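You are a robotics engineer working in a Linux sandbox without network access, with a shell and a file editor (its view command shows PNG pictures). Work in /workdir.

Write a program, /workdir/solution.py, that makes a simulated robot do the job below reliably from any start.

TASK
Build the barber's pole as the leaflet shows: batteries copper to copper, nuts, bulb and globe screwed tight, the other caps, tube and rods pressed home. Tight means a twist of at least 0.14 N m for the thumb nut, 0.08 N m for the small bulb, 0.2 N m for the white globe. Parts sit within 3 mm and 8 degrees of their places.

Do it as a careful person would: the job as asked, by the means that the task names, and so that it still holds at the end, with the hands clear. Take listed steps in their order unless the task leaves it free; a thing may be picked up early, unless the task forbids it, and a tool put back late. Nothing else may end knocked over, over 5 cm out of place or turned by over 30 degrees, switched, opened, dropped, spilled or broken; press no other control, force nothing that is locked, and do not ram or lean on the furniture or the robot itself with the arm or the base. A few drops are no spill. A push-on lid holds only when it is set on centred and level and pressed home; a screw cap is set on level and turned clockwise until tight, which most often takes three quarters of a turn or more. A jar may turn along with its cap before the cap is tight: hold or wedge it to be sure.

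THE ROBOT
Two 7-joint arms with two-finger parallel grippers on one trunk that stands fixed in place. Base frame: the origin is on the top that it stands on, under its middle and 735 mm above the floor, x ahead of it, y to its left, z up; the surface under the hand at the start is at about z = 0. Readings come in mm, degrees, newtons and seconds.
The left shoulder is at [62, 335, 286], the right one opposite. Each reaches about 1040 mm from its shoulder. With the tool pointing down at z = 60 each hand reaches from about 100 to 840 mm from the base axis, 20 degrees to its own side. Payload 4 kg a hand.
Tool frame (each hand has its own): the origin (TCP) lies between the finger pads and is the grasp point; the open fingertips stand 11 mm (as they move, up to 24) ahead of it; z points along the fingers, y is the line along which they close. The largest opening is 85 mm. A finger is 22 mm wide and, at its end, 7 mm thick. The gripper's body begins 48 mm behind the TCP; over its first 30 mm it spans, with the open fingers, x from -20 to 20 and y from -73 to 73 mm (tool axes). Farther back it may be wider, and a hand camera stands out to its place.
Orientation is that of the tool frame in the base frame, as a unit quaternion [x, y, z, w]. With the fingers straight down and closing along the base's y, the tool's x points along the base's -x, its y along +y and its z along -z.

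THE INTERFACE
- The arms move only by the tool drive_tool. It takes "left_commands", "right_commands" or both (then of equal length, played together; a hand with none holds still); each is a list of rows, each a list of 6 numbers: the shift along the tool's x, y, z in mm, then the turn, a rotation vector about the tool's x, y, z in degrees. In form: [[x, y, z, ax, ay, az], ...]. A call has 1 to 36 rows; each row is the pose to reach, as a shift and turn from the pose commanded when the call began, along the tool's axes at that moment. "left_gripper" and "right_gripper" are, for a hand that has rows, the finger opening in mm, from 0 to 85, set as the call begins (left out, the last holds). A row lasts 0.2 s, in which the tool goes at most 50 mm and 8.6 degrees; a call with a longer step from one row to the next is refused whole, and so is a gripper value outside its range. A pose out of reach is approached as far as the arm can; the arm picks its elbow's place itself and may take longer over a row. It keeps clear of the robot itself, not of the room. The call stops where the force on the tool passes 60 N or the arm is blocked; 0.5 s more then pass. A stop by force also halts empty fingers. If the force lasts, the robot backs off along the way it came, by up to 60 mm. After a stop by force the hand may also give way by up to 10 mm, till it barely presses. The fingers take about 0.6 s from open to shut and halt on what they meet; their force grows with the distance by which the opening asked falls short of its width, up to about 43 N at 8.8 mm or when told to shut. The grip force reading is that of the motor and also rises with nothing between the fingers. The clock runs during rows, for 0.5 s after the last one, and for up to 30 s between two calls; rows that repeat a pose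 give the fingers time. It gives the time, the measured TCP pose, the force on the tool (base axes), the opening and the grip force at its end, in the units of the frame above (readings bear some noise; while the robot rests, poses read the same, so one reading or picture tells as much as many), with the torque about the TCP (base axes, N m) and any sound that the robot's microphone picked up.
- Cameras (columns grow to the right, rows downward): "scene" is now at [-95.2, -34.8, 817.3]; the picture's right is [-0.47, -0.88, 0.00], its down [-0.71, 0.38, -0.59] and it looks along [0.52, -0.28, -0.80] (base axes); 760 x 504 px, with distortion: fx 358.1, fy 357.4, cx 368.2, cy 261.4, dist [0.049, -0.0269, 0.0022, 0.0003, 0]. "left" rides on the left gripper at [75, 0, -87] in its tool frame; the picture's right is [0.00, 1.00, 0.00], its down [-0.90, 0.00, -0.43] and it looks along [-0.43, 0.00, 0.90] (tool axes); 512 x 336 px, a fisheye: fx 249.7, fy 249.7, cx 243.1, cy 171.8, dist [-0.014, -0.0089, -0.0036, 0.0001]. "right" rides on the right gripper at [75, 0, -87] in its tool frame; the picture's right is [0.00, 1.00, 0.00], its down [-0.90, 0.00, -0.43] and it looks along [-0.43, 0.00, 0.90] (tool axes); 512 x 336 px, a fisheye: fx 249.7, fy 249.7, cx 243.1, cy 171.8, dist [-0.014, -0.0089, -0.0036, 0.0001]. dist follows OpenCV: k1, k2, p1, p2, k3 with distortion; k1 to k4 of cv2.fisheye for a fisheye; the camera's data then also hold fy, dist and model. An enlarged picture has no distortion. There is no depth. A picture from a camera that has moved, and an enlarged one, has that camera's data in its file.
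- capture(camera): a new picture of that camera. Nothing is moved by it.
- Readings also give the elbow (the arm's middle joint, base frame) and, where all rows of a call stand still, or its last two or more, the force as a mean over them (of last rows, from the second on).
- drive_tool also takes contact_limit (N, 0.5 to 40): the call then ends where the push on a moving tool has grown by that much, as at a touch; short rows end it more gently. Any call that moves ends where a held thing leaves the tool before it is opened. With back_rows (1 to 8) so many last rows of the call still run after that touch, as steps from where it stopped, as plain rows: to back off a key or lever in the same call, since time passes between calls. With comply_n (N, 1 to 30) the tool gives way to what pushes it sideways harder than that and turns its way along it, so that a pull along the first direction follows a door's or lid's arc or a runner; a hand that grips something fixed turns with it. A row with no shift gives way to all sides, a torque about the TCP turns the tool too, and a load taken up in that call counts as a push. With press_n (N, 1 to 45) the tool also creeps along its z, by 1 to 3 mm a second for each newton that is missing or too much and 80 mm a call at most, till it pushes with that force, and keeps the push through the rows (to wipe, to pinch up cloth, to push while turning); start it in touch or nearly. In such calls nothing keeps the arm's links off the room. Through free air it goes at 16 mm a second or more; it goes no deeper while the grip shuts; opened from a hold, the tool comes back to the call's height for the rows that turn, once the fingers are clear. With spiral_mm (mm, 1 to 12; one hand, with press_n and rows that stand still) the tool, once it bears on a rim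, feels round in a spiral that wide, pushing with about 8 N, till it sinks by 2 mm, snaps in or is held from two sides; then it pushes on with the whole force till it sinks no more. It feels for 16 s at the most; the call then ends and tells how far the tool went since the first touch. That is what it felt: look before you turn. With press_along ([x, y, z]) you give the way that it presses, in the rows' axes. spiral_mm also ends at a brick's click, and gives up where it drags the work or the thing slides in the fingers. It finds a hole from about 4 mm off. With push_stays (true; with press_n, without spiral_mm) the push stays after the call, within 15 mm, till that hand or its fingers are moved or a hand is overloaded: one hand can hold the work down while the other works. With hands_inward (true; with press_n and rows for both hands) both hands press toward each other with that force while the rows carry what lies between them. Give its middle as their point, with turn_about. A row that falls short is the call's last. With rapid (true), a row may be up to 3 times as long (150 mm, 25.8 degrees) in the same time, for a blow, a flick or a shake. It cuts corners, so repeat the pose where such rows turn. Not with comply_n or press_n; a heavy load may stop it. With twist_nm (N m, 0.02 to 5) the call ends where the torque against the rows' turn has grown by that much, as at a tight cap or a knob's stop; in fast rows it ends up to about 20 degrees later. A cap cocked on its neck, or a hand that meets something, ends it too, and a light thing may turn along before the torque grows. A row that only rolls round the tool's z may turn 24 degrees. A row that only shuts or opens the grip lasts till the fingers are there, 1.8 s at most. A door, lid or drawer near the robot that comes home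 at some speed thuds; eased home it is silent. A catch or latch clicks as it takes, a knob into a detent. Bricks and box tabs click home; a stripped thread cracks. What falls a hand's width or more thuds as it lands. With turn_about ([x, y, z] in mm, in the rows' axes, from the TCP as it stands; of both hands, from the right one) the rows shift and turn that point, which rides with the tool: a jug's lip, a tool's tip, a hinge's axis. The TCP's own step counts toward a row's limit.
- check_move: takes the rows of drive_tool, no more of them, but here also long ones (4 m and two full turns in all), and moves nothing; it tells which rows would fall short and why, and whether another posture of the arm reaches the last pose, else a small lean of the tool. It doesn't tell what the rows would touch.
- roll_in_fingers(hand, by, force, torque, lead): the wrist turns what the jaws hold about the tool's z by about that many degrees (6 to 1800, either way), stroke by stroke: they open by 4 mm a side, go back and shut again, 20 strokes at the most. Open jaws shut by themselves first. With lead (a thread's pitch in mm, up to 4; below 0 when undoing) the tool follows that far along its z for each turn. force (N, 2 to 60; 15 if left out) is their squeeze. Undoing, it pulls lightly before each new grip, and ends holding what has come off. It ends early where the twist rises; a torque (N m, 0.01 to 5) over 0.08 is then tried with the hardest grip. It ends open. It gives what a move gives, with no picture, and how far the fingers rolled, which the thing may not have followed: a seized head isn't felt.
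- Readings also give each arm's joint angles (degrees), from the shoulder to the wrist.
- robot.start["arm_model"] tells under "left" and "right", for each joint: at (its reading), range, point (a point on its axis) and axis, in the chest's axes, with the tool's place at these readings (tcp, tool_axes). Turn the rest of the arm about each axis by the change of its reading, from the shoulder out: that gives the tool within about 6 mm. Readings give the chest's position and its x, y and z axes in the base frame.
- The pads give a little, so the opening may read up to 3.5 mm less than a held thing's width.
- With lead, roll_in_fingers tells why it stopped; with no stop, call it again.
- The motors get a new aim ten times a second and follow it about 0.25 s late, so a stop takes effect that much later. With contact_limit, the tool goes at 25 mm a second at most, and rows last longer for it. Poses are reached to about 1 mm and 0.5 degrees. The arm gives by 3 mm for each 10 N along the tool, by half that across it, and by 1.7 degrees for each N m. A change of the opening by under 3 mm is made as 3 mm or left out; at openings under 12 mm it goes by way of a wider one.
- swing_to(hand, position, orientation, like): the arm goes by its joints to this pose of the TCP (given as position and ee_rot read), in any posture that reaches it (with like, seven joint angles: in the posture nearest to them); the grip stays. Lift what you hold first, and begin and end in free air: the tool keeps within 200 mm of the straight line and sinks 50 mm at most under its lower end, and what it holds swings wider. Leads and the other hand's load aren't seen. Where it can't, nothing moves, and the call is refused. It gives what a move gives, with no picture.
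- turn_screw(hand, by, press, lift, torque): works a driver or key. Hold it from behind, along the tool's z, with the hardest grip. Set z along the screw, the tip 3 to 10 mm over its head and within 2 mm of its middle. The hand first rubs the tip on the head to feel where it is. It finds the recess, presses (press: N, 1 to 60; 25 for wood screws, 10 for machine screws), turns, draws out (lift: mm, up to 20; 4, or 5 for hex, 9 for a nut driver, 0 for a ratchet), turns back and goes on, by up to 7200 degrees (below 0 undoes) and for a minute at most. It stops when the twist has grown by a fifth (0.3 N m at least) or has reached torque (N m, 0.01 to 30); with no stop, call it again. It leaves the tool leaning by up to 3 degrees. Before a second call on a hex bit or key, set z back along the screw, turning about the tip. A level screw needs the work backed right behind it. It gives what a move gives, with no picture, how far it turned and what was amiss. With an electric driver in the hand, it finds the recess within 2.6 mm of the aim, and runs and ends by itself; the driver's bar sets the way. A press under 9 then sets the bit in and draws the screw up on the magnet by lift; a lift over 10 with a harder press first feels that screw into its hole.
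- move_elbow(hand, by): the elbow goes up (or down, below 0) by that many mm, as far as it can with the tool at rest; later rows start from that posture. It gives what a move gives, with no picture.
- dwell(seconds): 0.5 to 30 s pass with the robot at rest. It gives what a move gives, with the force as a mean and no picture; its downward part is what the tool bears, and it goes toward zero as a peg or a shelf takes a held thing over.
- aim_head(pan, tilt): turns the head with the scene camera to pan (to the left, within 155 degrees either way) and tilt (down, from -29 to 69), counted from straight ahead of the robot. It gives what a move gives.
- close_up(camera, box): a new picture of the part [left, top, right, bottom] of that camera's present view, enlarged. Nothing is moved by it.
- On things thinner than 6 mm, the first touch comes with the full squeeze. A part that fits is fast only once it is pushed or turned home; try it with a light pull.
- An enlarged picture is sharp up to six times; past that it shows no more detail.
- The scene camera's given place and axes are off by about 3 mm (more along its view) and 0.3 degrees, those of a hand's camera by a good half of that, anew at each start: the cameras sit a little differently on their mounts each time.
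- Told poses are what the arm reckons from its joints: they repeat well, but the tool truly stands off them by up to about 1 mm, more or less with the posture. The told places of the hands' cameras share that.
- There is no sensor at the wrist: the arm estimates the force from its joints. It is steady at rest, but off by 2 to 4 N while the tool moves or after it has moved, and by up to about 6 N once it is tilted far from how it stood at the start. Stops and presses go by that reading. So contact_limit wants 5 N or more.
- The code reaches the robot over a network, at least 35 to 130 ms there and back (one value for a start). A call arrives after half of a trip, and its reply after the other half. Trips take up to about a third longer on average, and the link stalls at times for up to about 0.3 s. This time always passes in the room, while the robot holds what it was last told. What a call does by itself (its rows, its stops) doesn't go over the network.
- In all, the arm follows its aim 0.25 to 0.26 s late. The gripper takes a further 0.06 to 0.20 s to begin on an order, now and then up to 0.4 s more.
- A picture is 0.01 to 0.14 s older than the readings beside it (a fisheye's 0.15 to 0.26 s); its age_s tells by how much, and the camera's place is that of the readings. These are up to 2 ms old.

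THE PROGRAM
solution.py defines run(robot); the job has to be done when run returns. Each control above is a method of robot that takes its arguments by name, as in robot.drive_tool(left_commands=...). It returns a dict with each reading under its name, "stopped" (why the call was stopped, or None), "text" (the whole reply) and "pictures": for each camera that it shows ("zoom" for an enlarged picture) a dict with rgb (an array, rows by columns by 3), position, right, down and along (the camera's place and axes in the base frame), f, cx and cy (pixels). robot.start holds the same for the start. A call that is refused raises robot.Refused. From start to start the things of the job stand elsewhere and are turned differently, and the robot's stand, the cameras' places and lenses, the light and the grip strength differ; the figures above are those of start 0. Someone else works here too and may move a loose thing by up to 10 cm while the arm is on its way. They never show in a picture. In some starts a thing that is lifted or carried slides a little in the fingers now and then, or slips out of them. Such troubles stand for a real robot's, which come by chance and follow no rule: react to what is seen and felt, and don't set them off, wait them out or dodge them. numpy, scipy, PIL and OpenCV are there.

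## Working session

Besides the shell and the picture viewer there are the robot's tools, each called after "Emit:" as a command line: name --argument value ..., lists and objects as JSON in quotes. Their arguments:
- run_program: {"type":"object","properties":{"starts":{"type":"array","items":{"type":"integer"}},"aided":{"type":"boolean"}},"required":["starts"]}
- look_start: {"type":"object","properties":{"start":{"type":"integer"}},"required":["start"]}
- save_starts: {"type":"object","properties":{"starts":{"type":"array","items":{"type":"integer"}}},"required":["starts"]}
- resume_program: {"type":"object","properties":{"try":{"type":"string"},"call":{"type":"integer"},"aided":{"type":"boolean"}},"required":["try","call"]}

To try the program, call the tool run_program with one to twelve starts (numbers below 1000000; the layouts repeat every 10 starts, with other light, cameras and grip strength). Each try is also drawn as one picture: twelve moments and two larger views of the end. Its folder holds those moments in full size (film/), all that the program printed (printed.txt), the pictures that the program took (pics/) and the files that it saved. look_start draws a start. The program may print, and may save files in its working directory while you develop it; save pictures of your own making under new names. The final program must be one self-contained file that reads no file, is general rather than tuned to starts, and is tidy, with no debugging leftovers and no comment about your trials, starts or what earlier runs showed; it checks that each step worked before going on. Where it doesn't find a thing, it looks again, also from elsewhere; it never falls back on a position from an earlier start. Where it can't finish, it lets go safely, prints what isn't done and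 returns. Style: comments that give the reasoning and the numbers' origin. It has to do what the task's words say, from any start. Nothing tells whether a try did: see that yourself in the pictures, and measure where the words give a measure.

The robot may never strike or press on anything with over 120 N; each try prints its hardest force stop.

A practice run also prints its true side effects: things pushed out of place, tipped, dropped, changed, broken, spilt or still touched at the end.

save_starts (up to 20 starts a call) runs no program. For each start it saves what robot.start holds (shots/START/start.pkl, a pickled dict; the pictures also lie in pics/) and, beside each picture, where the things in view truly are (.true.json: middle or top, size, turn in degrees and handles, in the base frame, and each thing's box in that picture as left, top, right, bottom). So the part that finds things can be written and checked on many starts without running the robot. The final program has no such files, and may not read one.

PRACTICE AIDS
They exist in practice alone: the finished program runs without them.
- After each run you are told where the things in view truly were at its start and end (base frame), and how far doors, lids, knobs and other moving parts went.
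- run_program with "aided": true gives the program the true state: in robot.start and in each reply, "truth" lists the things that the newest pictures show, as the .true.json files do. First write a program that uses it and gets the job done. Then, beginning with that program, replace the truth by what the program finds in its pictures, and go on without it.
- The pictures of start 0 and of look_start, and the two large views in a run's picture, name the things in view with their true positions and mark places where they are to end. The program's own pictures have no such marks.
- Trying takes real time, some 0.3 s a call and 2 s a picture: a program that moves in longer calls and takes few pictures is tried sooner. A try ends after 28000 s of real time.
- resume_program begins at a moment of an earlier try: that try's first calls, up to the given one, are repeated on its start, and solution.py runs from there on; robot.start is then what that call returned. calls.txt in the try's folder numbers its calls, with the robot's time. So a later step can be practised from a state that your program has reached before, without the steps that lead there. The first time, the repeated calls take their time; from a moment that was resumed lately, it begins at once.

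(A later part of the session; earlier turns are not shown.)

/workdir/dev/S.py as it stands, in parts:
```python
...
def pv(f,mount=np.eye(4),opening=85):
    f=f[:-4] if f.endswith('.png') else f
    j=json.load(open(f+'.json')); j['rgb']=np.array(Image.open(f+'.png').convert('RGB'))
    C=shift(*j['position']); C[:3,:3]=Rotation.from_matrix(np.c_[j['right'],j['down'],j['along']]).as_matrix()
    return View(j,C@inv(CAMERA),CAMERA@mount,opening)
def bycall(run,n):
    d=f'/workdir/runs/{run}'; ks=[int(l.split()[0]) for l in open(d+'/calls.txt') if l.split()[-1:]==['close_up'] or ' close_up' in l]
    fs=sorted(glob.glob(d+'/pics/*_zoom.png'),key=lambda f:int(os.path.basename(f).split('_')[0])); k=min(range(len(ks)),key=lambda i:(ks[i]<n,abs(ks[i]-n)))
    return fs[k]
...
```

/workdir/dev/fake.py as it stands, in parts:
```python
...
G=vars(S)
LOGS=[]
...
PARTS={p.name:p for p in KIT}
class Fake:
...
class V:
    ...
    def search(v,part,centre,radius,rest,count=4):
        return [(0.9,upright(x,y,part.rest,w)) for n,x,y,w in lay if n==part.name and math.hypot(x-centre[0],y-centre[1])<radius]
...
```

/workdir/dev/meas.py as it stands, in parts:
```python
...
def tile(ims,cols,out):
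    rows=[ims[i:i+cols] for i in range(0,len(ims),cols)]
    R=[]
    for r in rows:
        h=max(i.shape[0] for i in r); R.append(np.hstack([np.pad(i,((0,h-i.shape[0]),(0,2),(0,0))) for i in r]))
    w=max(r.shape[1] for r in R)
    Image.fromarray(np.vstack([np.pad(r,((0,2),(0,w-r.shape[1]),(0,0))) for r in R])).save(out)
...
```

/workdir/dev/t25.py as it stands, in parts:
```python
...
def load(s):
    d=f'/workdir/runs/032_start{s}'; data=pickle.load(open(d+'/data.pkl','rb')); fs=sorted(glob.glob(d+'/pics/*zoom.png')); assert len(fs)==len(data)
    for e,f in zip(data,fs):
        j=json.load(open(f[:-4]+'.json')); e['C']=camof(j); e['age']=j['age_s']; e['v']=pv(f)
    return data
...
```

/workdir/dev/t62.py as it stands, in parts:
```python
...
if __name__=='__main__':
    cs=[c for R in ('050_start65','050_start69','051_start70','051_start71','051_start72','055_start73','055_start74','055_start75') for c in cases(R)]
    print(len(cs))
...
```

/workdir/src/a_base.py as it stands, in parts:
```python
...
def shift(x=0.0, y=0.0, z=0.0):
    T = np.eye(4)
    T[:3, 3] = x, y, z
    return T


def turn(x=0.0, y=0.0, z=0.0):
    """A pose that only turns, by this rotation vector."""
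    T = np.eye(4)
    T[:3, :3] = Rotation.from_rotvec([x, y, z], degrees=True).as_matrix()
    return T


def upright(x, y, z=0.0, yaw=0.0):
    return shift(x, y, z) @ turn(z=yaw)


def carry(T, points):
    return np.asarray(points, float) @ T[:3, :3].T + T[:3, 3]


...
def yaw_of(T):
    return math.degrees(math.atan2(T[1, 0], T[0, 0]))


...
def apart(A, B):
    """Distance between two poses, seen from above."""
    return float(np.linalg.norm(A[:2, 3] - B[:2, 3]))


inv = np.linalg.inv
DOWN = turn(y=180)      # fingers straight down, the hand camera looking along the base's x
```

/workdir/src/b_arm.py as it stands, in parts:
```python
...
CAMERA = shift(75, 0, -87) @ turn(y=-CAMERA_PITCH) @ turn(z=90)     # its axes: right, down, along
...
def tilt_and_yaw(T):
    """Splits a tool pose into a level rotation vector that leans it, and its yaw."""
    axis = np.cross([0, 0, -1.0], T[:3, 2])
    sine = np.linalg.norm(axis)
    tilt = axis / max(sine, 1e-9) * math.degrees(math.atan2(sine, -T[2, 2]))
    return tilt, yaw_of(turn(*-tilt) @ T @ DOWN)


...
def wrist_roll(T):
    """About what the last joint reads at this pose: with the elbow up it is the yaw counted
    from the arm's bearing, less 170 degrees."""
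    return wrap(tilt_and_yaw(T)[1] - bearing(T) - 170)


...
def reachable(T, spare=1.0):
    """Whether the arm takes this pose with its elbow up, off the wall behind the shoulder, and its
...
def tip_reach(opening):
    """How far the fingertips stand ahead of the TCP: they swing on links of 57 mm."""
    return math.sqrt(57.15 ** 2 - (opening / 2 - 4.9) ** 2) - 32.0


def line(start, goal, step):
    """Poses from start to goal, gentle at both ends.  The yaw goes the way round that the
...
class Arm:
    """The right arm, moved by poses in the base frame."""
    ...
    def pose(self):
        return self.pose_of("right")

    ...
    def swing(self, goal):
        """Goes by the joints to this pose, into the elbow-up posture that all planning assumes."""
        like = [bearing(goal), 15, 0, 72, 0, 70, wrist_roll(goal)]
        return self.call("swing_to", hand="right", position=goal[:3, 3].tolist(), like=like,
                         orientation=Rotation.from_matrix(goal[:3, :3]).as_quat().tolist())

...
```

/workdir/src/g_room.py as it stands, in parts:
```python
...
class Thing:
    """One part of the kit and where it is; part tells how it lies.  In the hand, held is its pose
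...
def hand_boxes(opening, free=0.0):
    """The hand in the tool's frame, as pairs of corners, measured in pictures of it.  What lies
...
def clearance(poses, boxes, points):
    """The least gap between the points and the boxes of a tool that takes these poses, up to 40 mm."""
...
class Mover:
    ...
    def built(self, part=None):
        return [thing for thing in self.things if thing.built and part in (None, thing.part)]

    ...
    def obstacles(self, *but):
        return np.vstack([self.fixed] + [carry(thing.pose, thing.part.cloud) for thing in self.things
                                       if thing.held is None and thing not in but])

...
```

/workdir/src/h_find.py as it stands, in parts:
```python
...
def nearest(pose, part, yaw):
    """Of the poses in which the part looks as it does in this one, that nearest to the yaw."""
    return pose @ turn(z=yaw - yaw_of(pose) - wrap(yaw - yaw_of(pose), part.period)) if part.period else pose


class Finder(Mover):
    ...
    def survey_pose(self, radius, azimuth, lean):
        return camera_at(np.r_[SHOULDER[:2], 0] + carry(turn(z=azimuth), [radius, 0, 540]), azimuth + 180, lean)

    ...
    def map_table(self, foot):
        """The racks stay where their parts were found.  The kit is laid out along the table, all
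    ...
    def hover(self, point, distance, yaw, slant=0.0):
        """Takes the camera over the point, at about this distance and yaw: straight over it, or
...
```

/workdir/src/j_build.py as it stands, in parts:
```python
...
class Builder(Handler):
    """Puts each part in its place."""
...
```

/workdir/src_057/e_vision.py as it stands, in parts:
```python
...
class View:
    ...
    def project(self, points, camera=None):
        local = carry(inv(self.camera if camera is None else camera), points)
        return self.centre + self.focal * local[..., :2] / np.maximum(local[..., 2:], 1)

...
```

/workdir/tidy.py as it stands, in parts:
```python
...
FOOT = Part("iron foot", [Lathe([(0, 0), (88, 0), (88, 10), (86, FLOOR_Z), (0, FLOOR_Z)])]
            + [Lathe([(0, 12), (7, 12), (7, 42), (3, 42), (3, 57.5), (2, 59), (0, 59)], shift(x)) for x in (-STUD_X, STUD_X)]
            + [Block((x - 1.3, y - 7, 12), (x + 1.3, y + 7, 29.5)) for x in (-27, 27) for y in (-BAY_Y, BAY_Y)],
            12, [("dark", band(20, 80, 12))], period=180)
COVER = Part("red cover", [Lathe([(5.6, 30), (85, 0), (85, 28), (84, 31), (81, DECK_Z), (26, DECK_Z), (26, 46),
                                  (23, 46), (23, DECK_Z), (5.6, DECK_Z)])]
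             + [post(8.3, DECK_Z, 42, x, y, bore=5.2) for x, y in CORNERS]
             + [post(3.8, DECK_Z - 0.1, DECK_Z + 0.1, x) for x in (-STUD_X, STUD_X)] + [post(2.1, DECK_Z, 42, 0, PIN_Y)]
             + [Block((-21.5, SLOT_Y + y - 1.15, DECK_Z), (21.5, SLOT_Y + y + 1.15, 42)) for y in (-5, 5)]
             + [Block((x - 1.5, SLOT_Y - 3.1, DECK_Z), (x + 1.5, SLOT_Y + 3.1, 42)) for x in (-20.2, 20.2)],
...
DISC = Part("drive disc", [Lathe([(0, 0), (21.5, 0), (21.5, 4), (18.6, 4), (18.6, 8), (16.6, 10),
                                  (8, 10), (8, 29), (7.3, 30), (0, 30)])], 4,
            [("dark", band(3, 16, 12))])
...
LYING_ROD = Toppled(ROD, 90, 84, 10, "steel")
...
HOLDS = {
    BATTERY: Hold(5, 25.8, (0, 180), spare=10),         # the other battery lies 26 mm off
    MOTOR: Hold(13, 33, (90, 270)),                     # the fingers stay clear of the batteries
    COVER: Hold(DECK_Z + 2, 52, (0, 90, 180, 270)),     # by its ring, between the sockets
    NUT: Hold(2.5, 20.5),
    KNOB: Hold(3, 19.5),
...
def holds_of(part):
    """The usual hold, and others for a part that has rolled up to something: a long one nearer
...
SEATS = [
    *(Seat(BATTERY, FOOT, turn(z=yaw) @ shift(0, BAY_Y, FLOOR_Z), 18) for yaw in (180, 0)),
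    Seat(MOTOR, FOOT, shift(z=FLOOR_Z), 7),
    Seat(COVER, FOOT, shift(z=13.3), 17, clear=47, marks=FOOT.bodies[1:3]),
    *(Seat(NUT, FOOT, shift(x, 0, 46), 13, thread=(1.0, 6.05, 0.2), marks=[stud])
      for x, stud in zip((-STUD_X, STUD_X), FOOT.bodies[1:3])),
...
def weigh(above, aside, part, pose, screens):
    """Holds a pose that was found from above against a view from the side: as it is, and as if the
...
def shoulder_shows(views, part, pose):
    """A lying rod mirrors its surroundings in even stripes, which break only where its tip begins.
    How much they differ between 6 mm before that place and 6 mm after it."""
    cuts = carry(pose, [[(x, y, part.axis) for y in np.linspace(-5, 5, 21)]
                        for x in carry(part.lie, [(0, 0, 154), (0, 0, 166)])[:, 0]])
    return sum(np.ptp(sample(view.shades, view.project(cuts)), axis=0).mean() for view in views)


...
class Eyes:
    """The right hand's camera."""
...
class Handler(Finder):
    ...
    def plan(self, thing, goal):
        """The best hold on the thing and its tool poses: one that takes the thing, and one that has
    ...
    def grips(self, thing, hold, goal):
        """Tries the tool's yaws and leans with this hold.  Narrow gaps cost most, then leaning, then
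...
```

View /tmp/058_start80.png

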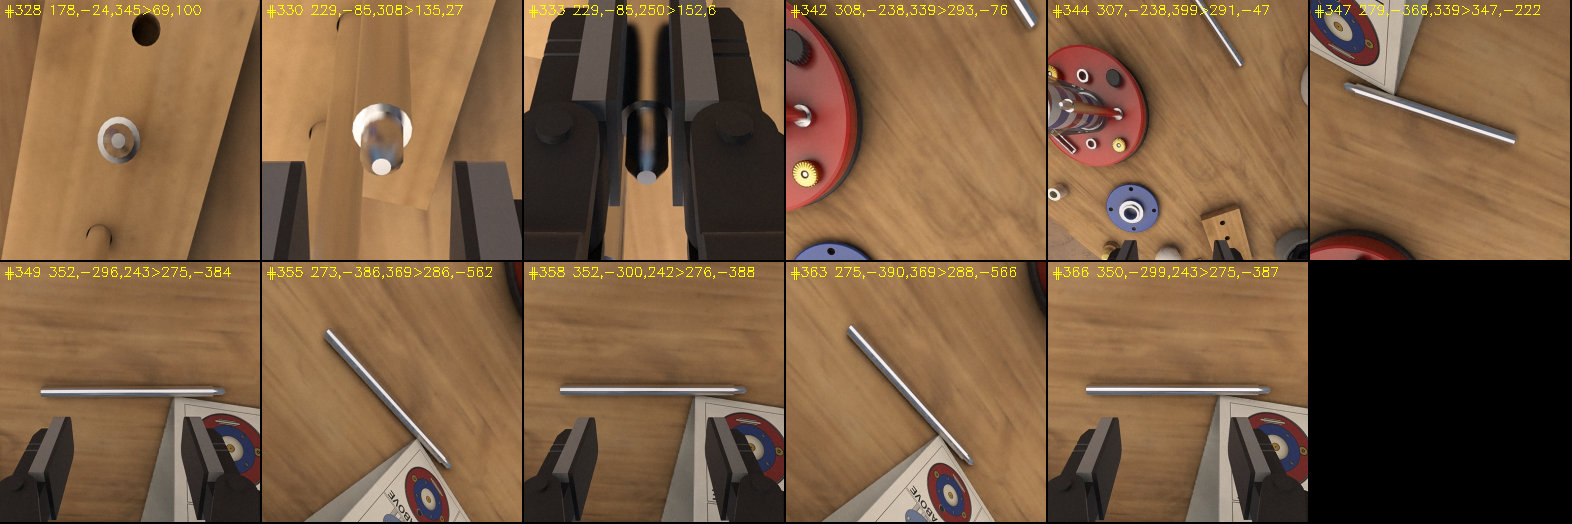

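View /tmp/058_start79.png

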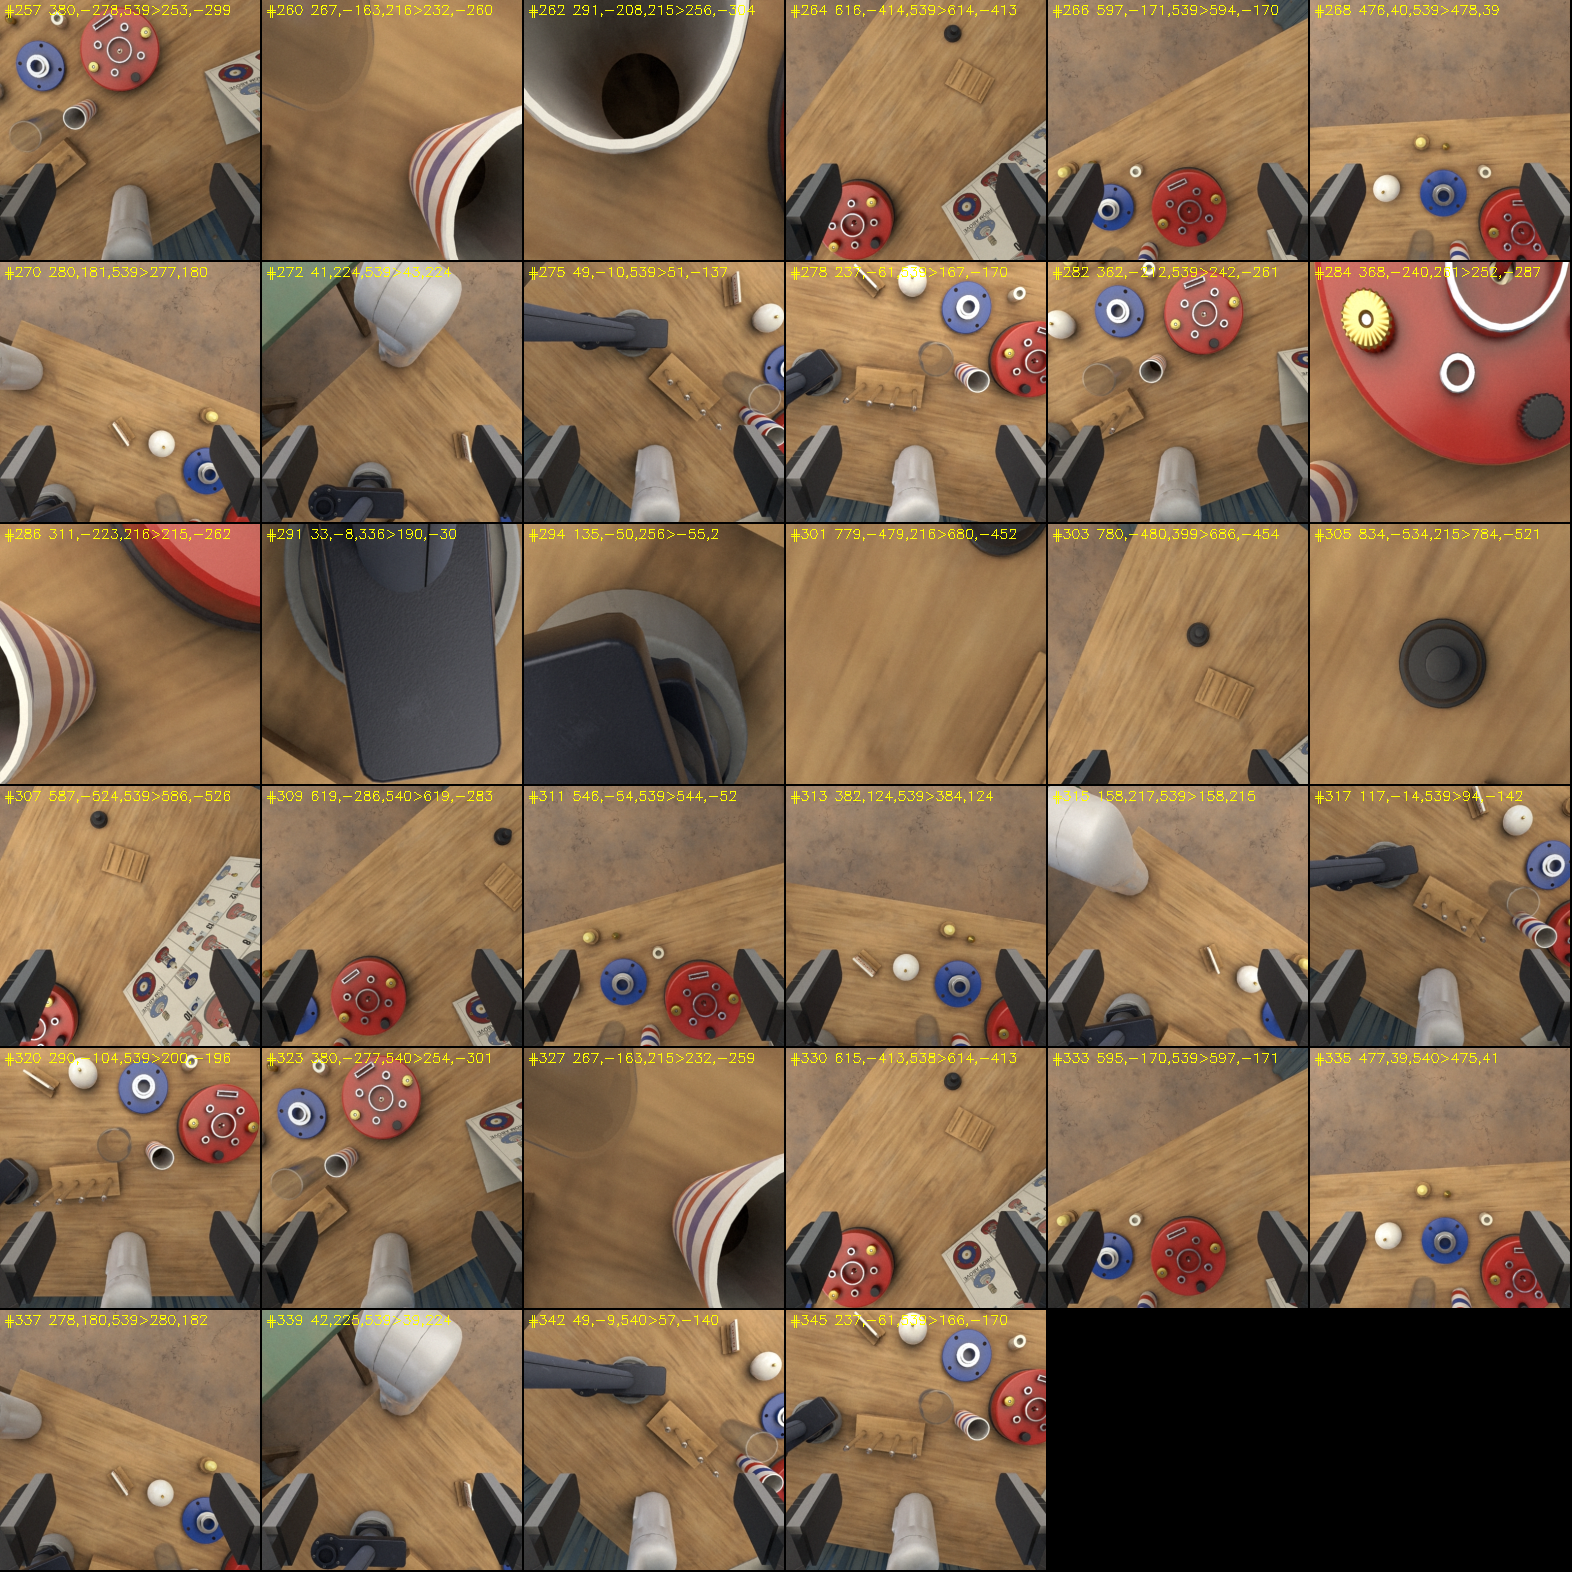

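```bash
cd /workdir/dev; cp -r ../src ../src_058; cat > stage.py <<'E'
from fake import *
import fake
LAY=json.load(open('/workdir/dev/layouts.json'))
def stage(layout,upto):
    lay=LAY[str(layout)]
    G.update(fit=lambda v,b,p,**k:(p,.9),fit_mount=lambda v,b,p:(CAMERA,p))
    Eyes.picture=lambda s,p,h:V((s.arm.pose@CAMERA)[:3,3])
    Arm.lift_elbow=lambda s: None
    os.environ['FAST']='1'
    r=Fake(layout); b=Builder(r); r.b=b
    b.things=[Thing(PARTS[n],upright(x,y,PARTS[n].rest,w)) for n,x,y,w in lay]
    foot, cover = (next(thing for thing in b.things if thing.part is part) for part in (FOOT, COVER))
    foot.pose, foot.built = nearest(foot.pose, FOOT, yaw_of(cover.pose)), True
    b.map_table(foot); b.arm.swing(b.survey_pose(*b.SURVEY[1]))
    def pick(seat): return min((t for t in b.things if t.kind is seat.part and not t.built),key=lambda t: apart(t.pose,foot.pose))
    for seat in SEATS[:upto]:
        t=pick(seat); t.pose=b.built(seat.support)[0].pose@seat.place; t.built=t.seated=True
    seat=SEATS[upto]
    return b,pick(seat),b.built(seat.support)[0].pose@seat.place
E
cat > /tmp/b.py <<'E'
from stage import *
b,t,goal=stage(9,7)
t.pose=upright(836,-537,0,0)
b.hover(np.r_[836,-537,20],196,170); print('above ok',b.arm.pose[:3,3].round(),tilt_and_yaw(b.arm.aim))
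try: b.hover(np.r_[836,-537,4],171,tilt_and_yaw(b.arm.aim)[1],slant=.5); print('aside',b.arm.pose[:3,3].round())
except Trouble as x: print('aside',x)
p=b.plan(t,goal); print('plan',LOGS[-1:] if p else None)
print(b.grips(t,HOLDS[DISC],goal)[0])
b,t,goal=stage(0,11)
t.part=LYING_ROD; t.pose=upright(277,-389,0,-131)
print('easel',b.easel[:2,3].round(),yaw_of(b.easel),'rod in easel',(inv(b.easel)@t.pose)[:3,3].round())
for h in holds_of(t.part):
    print(h.along,b.grips(t,h,t.pose)[0])
    pts=b.obstacles(t); boxes=hand_boxes(h.open,h.width)+hand_boxes(h.width,h.width)
    for yaw in (0,180):
        row=[]
        for lean in (0,8,-8,16,-16,24,-24,32,-32):
            g=t.pose@shift(h.along,0,h.tips+11*abs(math.sin(math.radians(lean))))@turn(z=yaw)@DOWN@turn(y=lean)@shift(z=-tip_reach(h.width))
            row.append('%d:%d%d/%.0f'%(lean,reachable(g),reachable(shift(z=100)@g),clearance([g,shift(z=26)@g],boxes,pts)))
        print('  ',yaw,'roll %.0f'%wrist_roll(g),*row)
E
time PYTHONPATH=.:$PYTHONPATH python /tmp/b.py
```

```text
above ok [ 782. -527.  115.] (array([ -2.08377813, -11.81769304,  -0.        ]), 170.0)
aside the camera cannot get over a place
plan [' plan 79 along 0.0 w 16 lean 24 rolls 16 21']
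79.05131882630431
easel [ 378. -367.] -46.858880911407 rod in easel [-53. -89.   0.]
0.0 20086.77097681806
   0 roll 45 0:01/0 8:01/0 -8:11/0 16:00/0 -16:11/0 24:00/0 -24:11/0 32:00/0 -32:11/0
   180 roll -59 0:01/0 8:11/0 -8:01/0 16:11/0 -16:00/0 24:11/0 -24:00/0 32:11/0 -32:00/0
30.799999999999997 20110.598970381598
   0 roll 49 0:01/0 8:01/0 -8:01/0 16:00/0 -16:11/0 24:00/0 -24:11/0 32:01/0 -32:11/0
   180 roll -51 0:01/0 8:01/0 -8:01/0 16:11/0 -16:00/0 24:11/0 -24:00/0 32:11/0 -32:01/0
-30.799999999999997 20086.433182870358
   0 roll 43 0:01/0 8:01/0 -8:11/0 16:01/0 -16:11/0 24:00/0 -24:11/0 32:00/0 -32:11/0
   180 roll -67 0:01/0 8:11/0 -8:01/0 16:11/0 -16:01/0 24:11/0 -24:00/0 32:11/0 -32:00/0
57.2 20134.41663847677
   0 roll 52 0:01/0 8:01/0 -8:01/0 16:01/0 -16:01/0 24:01/0 -24:11/0 32:01/0 -32:11/0
   180 roll -46 0:01/0 8:01/0 -8:01/0 16:01/0 -16:01/0 24:11/0 -24:01/0 32:11/0 -32:01/1
-57.2 79.42781918581147
   0 roll 41 0:11/0 8:01/0 -8:11/2 16:01/0 -16:11/0 24:00/0 -24:11/0 32:00/0 -32:11/0
   180 roll -74 0:11/0 8:11/2 -8:01/0 16:11/10 -16:01/0 24:11/0 -24:00/0 32:11/0 -32:00/0
real	0m2.870s
user	0m2.987s
sys	0m0.065s
```

```bash
cd /workdir/dev; cat ../src/f_eyes.py; cat > /tmp/c.py <<'E'
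import S
from S import *
import S
keep={k:getattr(S,k) for k in ('fit','search','weigh')}
run='058_start80'
res=[]
for a,b_ in ((347,349),(355,358)):
    above,aside=pv(bycall(run,a),opening=50),pv(bycall(run,b_),opening=50)
    f=search(above,LYING_ROD,np.array([277,-389.]),25,0,2)
    for s,pose in f:
        sc,p=weigh(above,aside,LYING_ROD,pose,[])
        p=max(p,p@LYING_ROD.reverse,key=lambda way: shoulder_shows((above,aside),LYING_ROD,way))
        print(round(s,2),round(sc,2),p[:3,3].round(1),round(yaw_of(p),1),p[2,2]); res.append(p)
from stage import *
b,t,goal=stage(0,11)
print([(x.part.name,*x.pose[:2,3].round()) for x in b.things if not x.built])
for p in res:
    t.part=LYING_ROD; t.pose=upright(*p[:2,3],0,yaw_of(p))
    print([round(b.grips(t,h,t.pose)[0]) for h in holds_of(t.part)])
E
time PYTHONPATH=.:$PYTHONPATH python /tmp/c.py; python - <<'E'
import json
print(json.load(open('/workdir/dev/layouts.json'))['0'])
E
```

```text
class Eyes:
    """The right hand's camera."""

    def __init__(self, arm):
        self.arm = arm
        self.lens = arm.robot.start["pictures"]["right"]
        self.mount = CAMERA     # its pose in the tool's frame
        self.offsets = []

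    def picture(self, point, half):
        """An enlargement that shows half mm to either side of the point."""
        x, y, z = carry(inv(self.arm.pose @ CAMERA), point)
        # The fisheye's pixels go by the angle from its axis; its distortion is too small to matter here.
        aside = math.hypot(x, y) + 1e-9
        u, v = np.array([self.lens["cx"], self.lens["cy"]]) + self.lens["f"] * math.atan2(aside, z) / aside * np.array([x, y])
        w = max(self.lens["f"] * math.atan2(half, math.hypot(aside, z)), 30)
        rows, columns = self.lens["rgb"].shape[:2]
        u, v = np.clip(u, w / 2, columns - w / 2), np.clip(v, w / 2, rows - w / 2)
        box = [max(u - w, 0), max(v - w, 0), min(u + w, columns - 1), min(v + w, rows - 1)]
        picture = self.arm.robot.close_up(camera="right", box=[int(round(edge)) for edge in box])["pictures"]["zoom"]
        return View(picture, self.tool_at(picture), self.mount, self.arm.opening)

    def tool_at(self, picture):
        """The tool's pose at a picture.  The camera's told axes have a digit more than the tool's,
        but stand off them by a fixed turn in the base frame, which no error of its mount can stand
        for: the mean over all pictures takes that out."""
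        tool = self.arm.pose
        axes = np.c_[picture["right"], picture["down"], picture["along"]] @ CAMERA[:3, :3].T
        self.offsets.append(Rotation.from_matrix(axes @ tool[:3, :3].T).as_rotvec(degrees=True))
        tool[:3, :3] = turn(*(self.offsets[-1] - np.mean(self.offsets, axis=0)))[:3, :3] @ tool[:3, :3]
        return tool
0.5 0.48 [ 274.8 -386.8    0. ] -40.5 1.0
0.46 0.51 [ 275.  -386.9    0. ] -40.6 1.0
0.57 0.5 [ 273.  -390.9    0. ] -40.7 0.9999999999999999
0.51 0.45 [ 270.4 -388.7    0. ] -41.0 1.0
[('white globe', np.float64(302.0), np.float64(47.0)), ('sign', np.float64(221.0), np.float64(88.0)), ('blue top plate', np.float64(386.0), np.float64(-66.0)), ('lamp holder', np.float64(537.0), np.float64(-93.0)), ('brass finial', np.float64(343.0), np.float64(98.0)), ('bulb', np.float64(441.0), np.float64(45.0)), ('guard rod', np.float64(176.0), np.float64(-26.0)), ('guard rod', np.float64(159.0), np.float64(10.0)), ('guard rod', np.float64(141.0), np.float64(46.0))]
[20085, 20061, 20109, 20061, 20109]
[20085, 20061, 20109, 20061, 20109]
[20085, 20061, 20109, 20061, 20109]
[20085, 20061, 20109, 20061, 20109]
[['white globe', 301.5, 46.6, 0], ['striped drum', 285.4, -299.0, 0], ['switch cap', 285.3, 153.9, 0], ['sign', 221.1, 87.9, 123], ['blue top plate', 385.7, -65.9, 48], ['thumb nut', 641.8, -291.2, 0], ['lamp holder', 536.8, -93.1, 0], ['red cover', 575.4, -416.1, 144], ['iron foot', 444.0, -243.3, 137], ['clear tube', 216.7, -216.7, 0], ['drive disc', 755.1, -404.0, 0], ['thumb nut', 695.0, -327.8, 0], ['motor', 653.2, -215.0, 118], ['brass finial', 342.8, 98.3, 0], ['guard rod', 193.5, -62.2, 0], ['bulb', 440.8, 45.3, 0], ['guard rod', 176.2, -25.9, 0], ['guard rod', 158.7, 10.1, 0], ['guard rod', 141.4, 46.0, 0], ['battery', 680.7, -528.9, 149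], ['battery', 656.1, -574.8, 150]]
real	0m5.947s
user	0m5.976s
sys	0m0.108s
```

```bash
cd /workdir/dev; sed -n 1,140p ../src/e_vision.py; cat > /tmp/d.py <<'E'
from stage import *
runs=['058_start80','058_start81','051_start72','055_start73','055_start74','055_start75','057_start76','057_start77','057_start78','058_start79']
ims=[]
for l,run in enumerate(runs):
    b,t,goal=stage(l,0)
    fs=sorted(glob.glob(f'/workdir/runs/{run}/pics/*_zoom.png'))[:8]
    for k in (0,7):
        v=pv(fs[k]); X,Y=np.meshgrid(np.arange(-150,560,2.),np.arange(60,-260,-2.))
        P=carry(b.easel,np.c_[X.ravel(),Y.ravel(),0*X.ravel()]); u=v.project(P).reshape(*X.shape,2).astype(np.float32)
        im=cv2.remap(v.rgb,u[...,0],u[...,1],cv2.INTER_LINEAR)
        for y in range(0,-260,-50): cv2.line(im,(75,(60-y)//2),(85 if y else 350,(60-y)//2),(0,255,0),1)
        cv2.line(im,(75,30),(75,160),(0,255,0),1); cv2.putText(im,'%d'%l,(4,14),0,.5,(255,255,0),1); ims.append(im)
tile(ims,4,'/tmp/easel.png')
E
time PYTHONPATH=.:$PYTHONPATH python /tmp/d.py
```

```text
# ----------------------------------------------------------------------------- seeing

# Colours as ranges of: brightness, red over green, blue over green.  All are logarithms,
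# counted from the table's wood in the same picture, which takes out exposure and tint.
COLOURS = {
    "wood": ((-0.45, 0.35), (-0.08, 0.10), (-0.14, 0.10)),
    "dark": ((-9.0, -0.25), (-0.50, -0.05), (0.15, 0.75)),
    "hole": ((-9.0, -0.25), (-9.0, 9.0), (-9.0, 9.0)),
    "white": ((0.12, 9.0), (-0.45, -0.10), (0.13, 0.70)),
    "grey": ((-0.9, 9.0), (-0.55, -0.07), (0.13, 0.80)),
    "steel": ((-0.8, 9.0), (-0.40, 0.0), (0.09, 0.60)),
    "glass": ((-0.5, 0.4), (-0.30, 0.03), (0.02, 0.50)),
    "red": ((-9.0, 0.30), (0.18, 9.0), (0.15, 9.0)),
    "blue": ((-9.0, 0.35), (-9.0, -0.28), (0.55, 9.0)),
    "copper": ((-1.2, 0.55), (0.13, 1.0), (-1.2, 0.10)),
    "brass": ((-0.9, 9.0), (-0.30, 0.22), (-9.0, -0.13)),
    "yellow": ((0.15, 9.0), (-0.35, -0.09), (-0.45, 0.13)),
    "gleam": ((0.2, 9.0), (-0.35, -0.08), (-0.45, 0.27)),
}


def sample(image, uv):
    uv = np.asarray(uv, np.float32)
    flat = uv.reshape(-1, uv.shape[-2], 2)
    values = cv2.remap(image, flat[..., 0], flat[..., 1], cv2.INTER_LINEAR, borderMode=cv2.BORDER_REPLICATE)
    return values.reshape(uv.shape[:-1] + image.shape[2:])


class View:
    """An enlarged picture, and where it was taken from."""

    def __init__(self, picture, tool, mount, opening):
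        self.camera = tool @ mount
        self.focal, self.centre = picture["f"], np.array([picture["cx"], picture["cy"]])
        self.size = np.array(picture["rgb"].shape[1::-1])
        self.tool, self.opening = tool, opening
        self.rgb = picture["rgb"]
        rgb = cv2.GaussianBlur(picture["rgb"].astype(np.float32), (0, 0), 0.8)
        logs = np.log(rgb + 4)
        tones = np.dstack([logs[..., 1], logs[..., 0] - logs[..., 1], logs[..., 2] - logs[..., 1]])
        wood = tones[(abs(tones[..., 1] - 0.26) < 0.13) & (abs(tones[..., 2] + 0.44) < 0.16) & (logs[..., 1] > 4.2)]
        # With no table in the picture, take the wood as it usually comes out.
        self.tones = tones - (np.median(wood, axis=0) if len(wood) > 8000 else np.float32([4.95, 0.25, -0.41]))
        self.shades = np.log(rgb + 40)      # even grain in light and dark places
        around = cv2.GaussianBlur(rgb, (0, 0), 6) + 40      # a logarithm would push edges to their dark side
        self.slopes = [cv2.Sobel(rgb, -1, *order, ksize=3) / 8 / around for order in ((1, 0), (0, 1))]

    @property
    def eye(self):
        return self.camera[:3, 3]

    def project(self, points, camera=None):
        local = carry(inv(self.camera if camera is None else camera), points)
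        return self.centre + self.focal * local[..., :2] / np.maximum(local[..., 2:], 1)

    def holds(self, uv):
        return np.all((uv > 3) & (uv < self.size - 4), axis=-1)

    def pixel(self, point):
        """The size of a pixel at this point."""
        return carry(inv(self.camera), point)[2] / self.focal

    def fingers(self, frame):
        """The two fingers as blocks in the given frame: 22 mm wide, and thick toward their roots."""
        tool = inv(frame) @ self.tool
        return [Block((-12, self.opening / 2 + 0.6, -60), (12, self.opening / 2 + 16, tip_reach(self.opening) + 1),
                      tool @ turn(z=side)) for side in (0, 180)]

    def is_colour(self, names, uv):
        """How surely these pixels have one of the named colours (0 to 1)."""
        tones = sample(self.tones, uv)
        inside = [np.minimum(tones - low, high - tones).min(axis=-1)
                  for low, high in (np.float32(COLOURS[name]).T for name in names.split())]
        return np.clip(np.max(inside, axis=0) / 0.08 + 0.5, 0, 1)

    def scan(self, points, directions, reach):
        """Looks across each expected edge, in half pixels up to reach to either side.  Gives the
        points' pixels, the directions across, the steps, and how steep and how clear an edge is there."""
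        uv = self.project(points)
        along = self.project(points + 0.1 * directions) - uv
        along /= np.linalg.norm(along, axis=1)[:, None] + 1e-9
        across = along[:, ::-1] * [1, -1]
        steps = np.arange(-math.ceil(reach) - 0.5, math.ceil(reach) + 0.6, 0.5)
        line = uv[:, None] + across[:, None] * steps[:, None]
        gx, gy = (sample(slope, line) for slope in self.slopes)
        steep, askew = (np.linalg.norm(gx * d[:, None, :1] + gy * d[:, None, 1:], axis=2)
                        for d in np.float32([across, along]))
        edge = np.maximum(steep - 1.5 * askew, 0) * self.holds(line)
        edge[:, [0, -1]] = 0
        edge[:, 1:-1] *= (steep[:, 1:-1] >= steep[:, :-2]) & (steep[:, 1:-1] > steep[:, 2:])
        return uv, across, steps, steep, edge ** 2 / (edge ** 2 + FAINT ** 2)

    def trace(self, points, directions, reach):
        """The nearest clear edge to each expected one: its pixel, the direction across it, and
        how clear it is (0 to 1)."""
        uv, across, steps, steep, clear = self.scan(points, directions, reach)
        best = np.argmax((clear * steep ** 0.25 * np.exp(-(steps / reach) ** 2))[:, 1:-1], axis=1) + 1
        row = np.arange(len(uv))
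        a, b, c = (steep[row, best + k] for k in (-1, 0, 1))
        offset = steps[best] + 0.25 * np.clip((a - c) / np.minimum(a - 2 * b + c, -1e-9), -1, 1)
        return uv + across * offset[:, None], across, clear[row, best]


FAINT = 0.012       # change of shade per pixel at which an edge counts half: twice the grain


def moving(x=0.0, y=0.0, z=0.0, ax=0.0, ay=0.0, az=0.0):
    return shift(x, y, z) @ turn(ax, ay, az)


def misses(view, points, traced, camera=None):
    """How many pixels the points lie off their traced edges, weighted by how clear those are."""
    uv, across, clear = traced
    return np.sum((view.project(points, camera) - uv) * across, axis=1) * clear


def consensus(evidence, gains):
    """The motion, each of its shares from -1 to 1, that brings most points onto edges.  evidence
    has a row of cells for each point; gains tell by how many cells a full share moves the point.
    The range is halved again and again, and the most promising boxes are kept."""
    rows, middle = np.arange(len(evidence)), evidence.shape[1] // 2
    corners = np.array(list(itertools.product((-1, 1), repeat=gains.shape[1])), np.float32)
    boxes, half, slack = np.zeros_like(corners[:1]), 1.0, 1
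    while slack:
        half /= 2
        boxes = (boxes[:, None] + half * corners).reshape(-1, gains.shape[1])
        slack = int(half * np.median(abs(gains).sum(axis=1)))
        cells = np.clip(boxes @ np.float32(gains.T) + middle + 0.5, 0, 2 * middle).astype(int)
        promise = cv2.dilate(evidence, np.ones((1, 2 * slack + 1), np.uint8))[rows, cells].sum(axis=1)
        boxes = boxes[np.argsort(-promise)[:2400 // len(corners)]]
    return boxes[0]


def fit(view, bodies, pose, frame=None, screens=(), **free):
    """Moves the bodies from pose till their edges lie on the picture's.  free tells how far they
    may go along and about each axis of the frame (their own, if none is given), as in x=2, az=5.
    Returns the pose and the share of the edges that the picture bears out."""
    frame = pose if frame is None else frame
    inward, limits = inv(frame) @ pose, np.array(list(free.values()), float)
real	0m1.906s
user	0m1.908s
sys	0m0.110s
```

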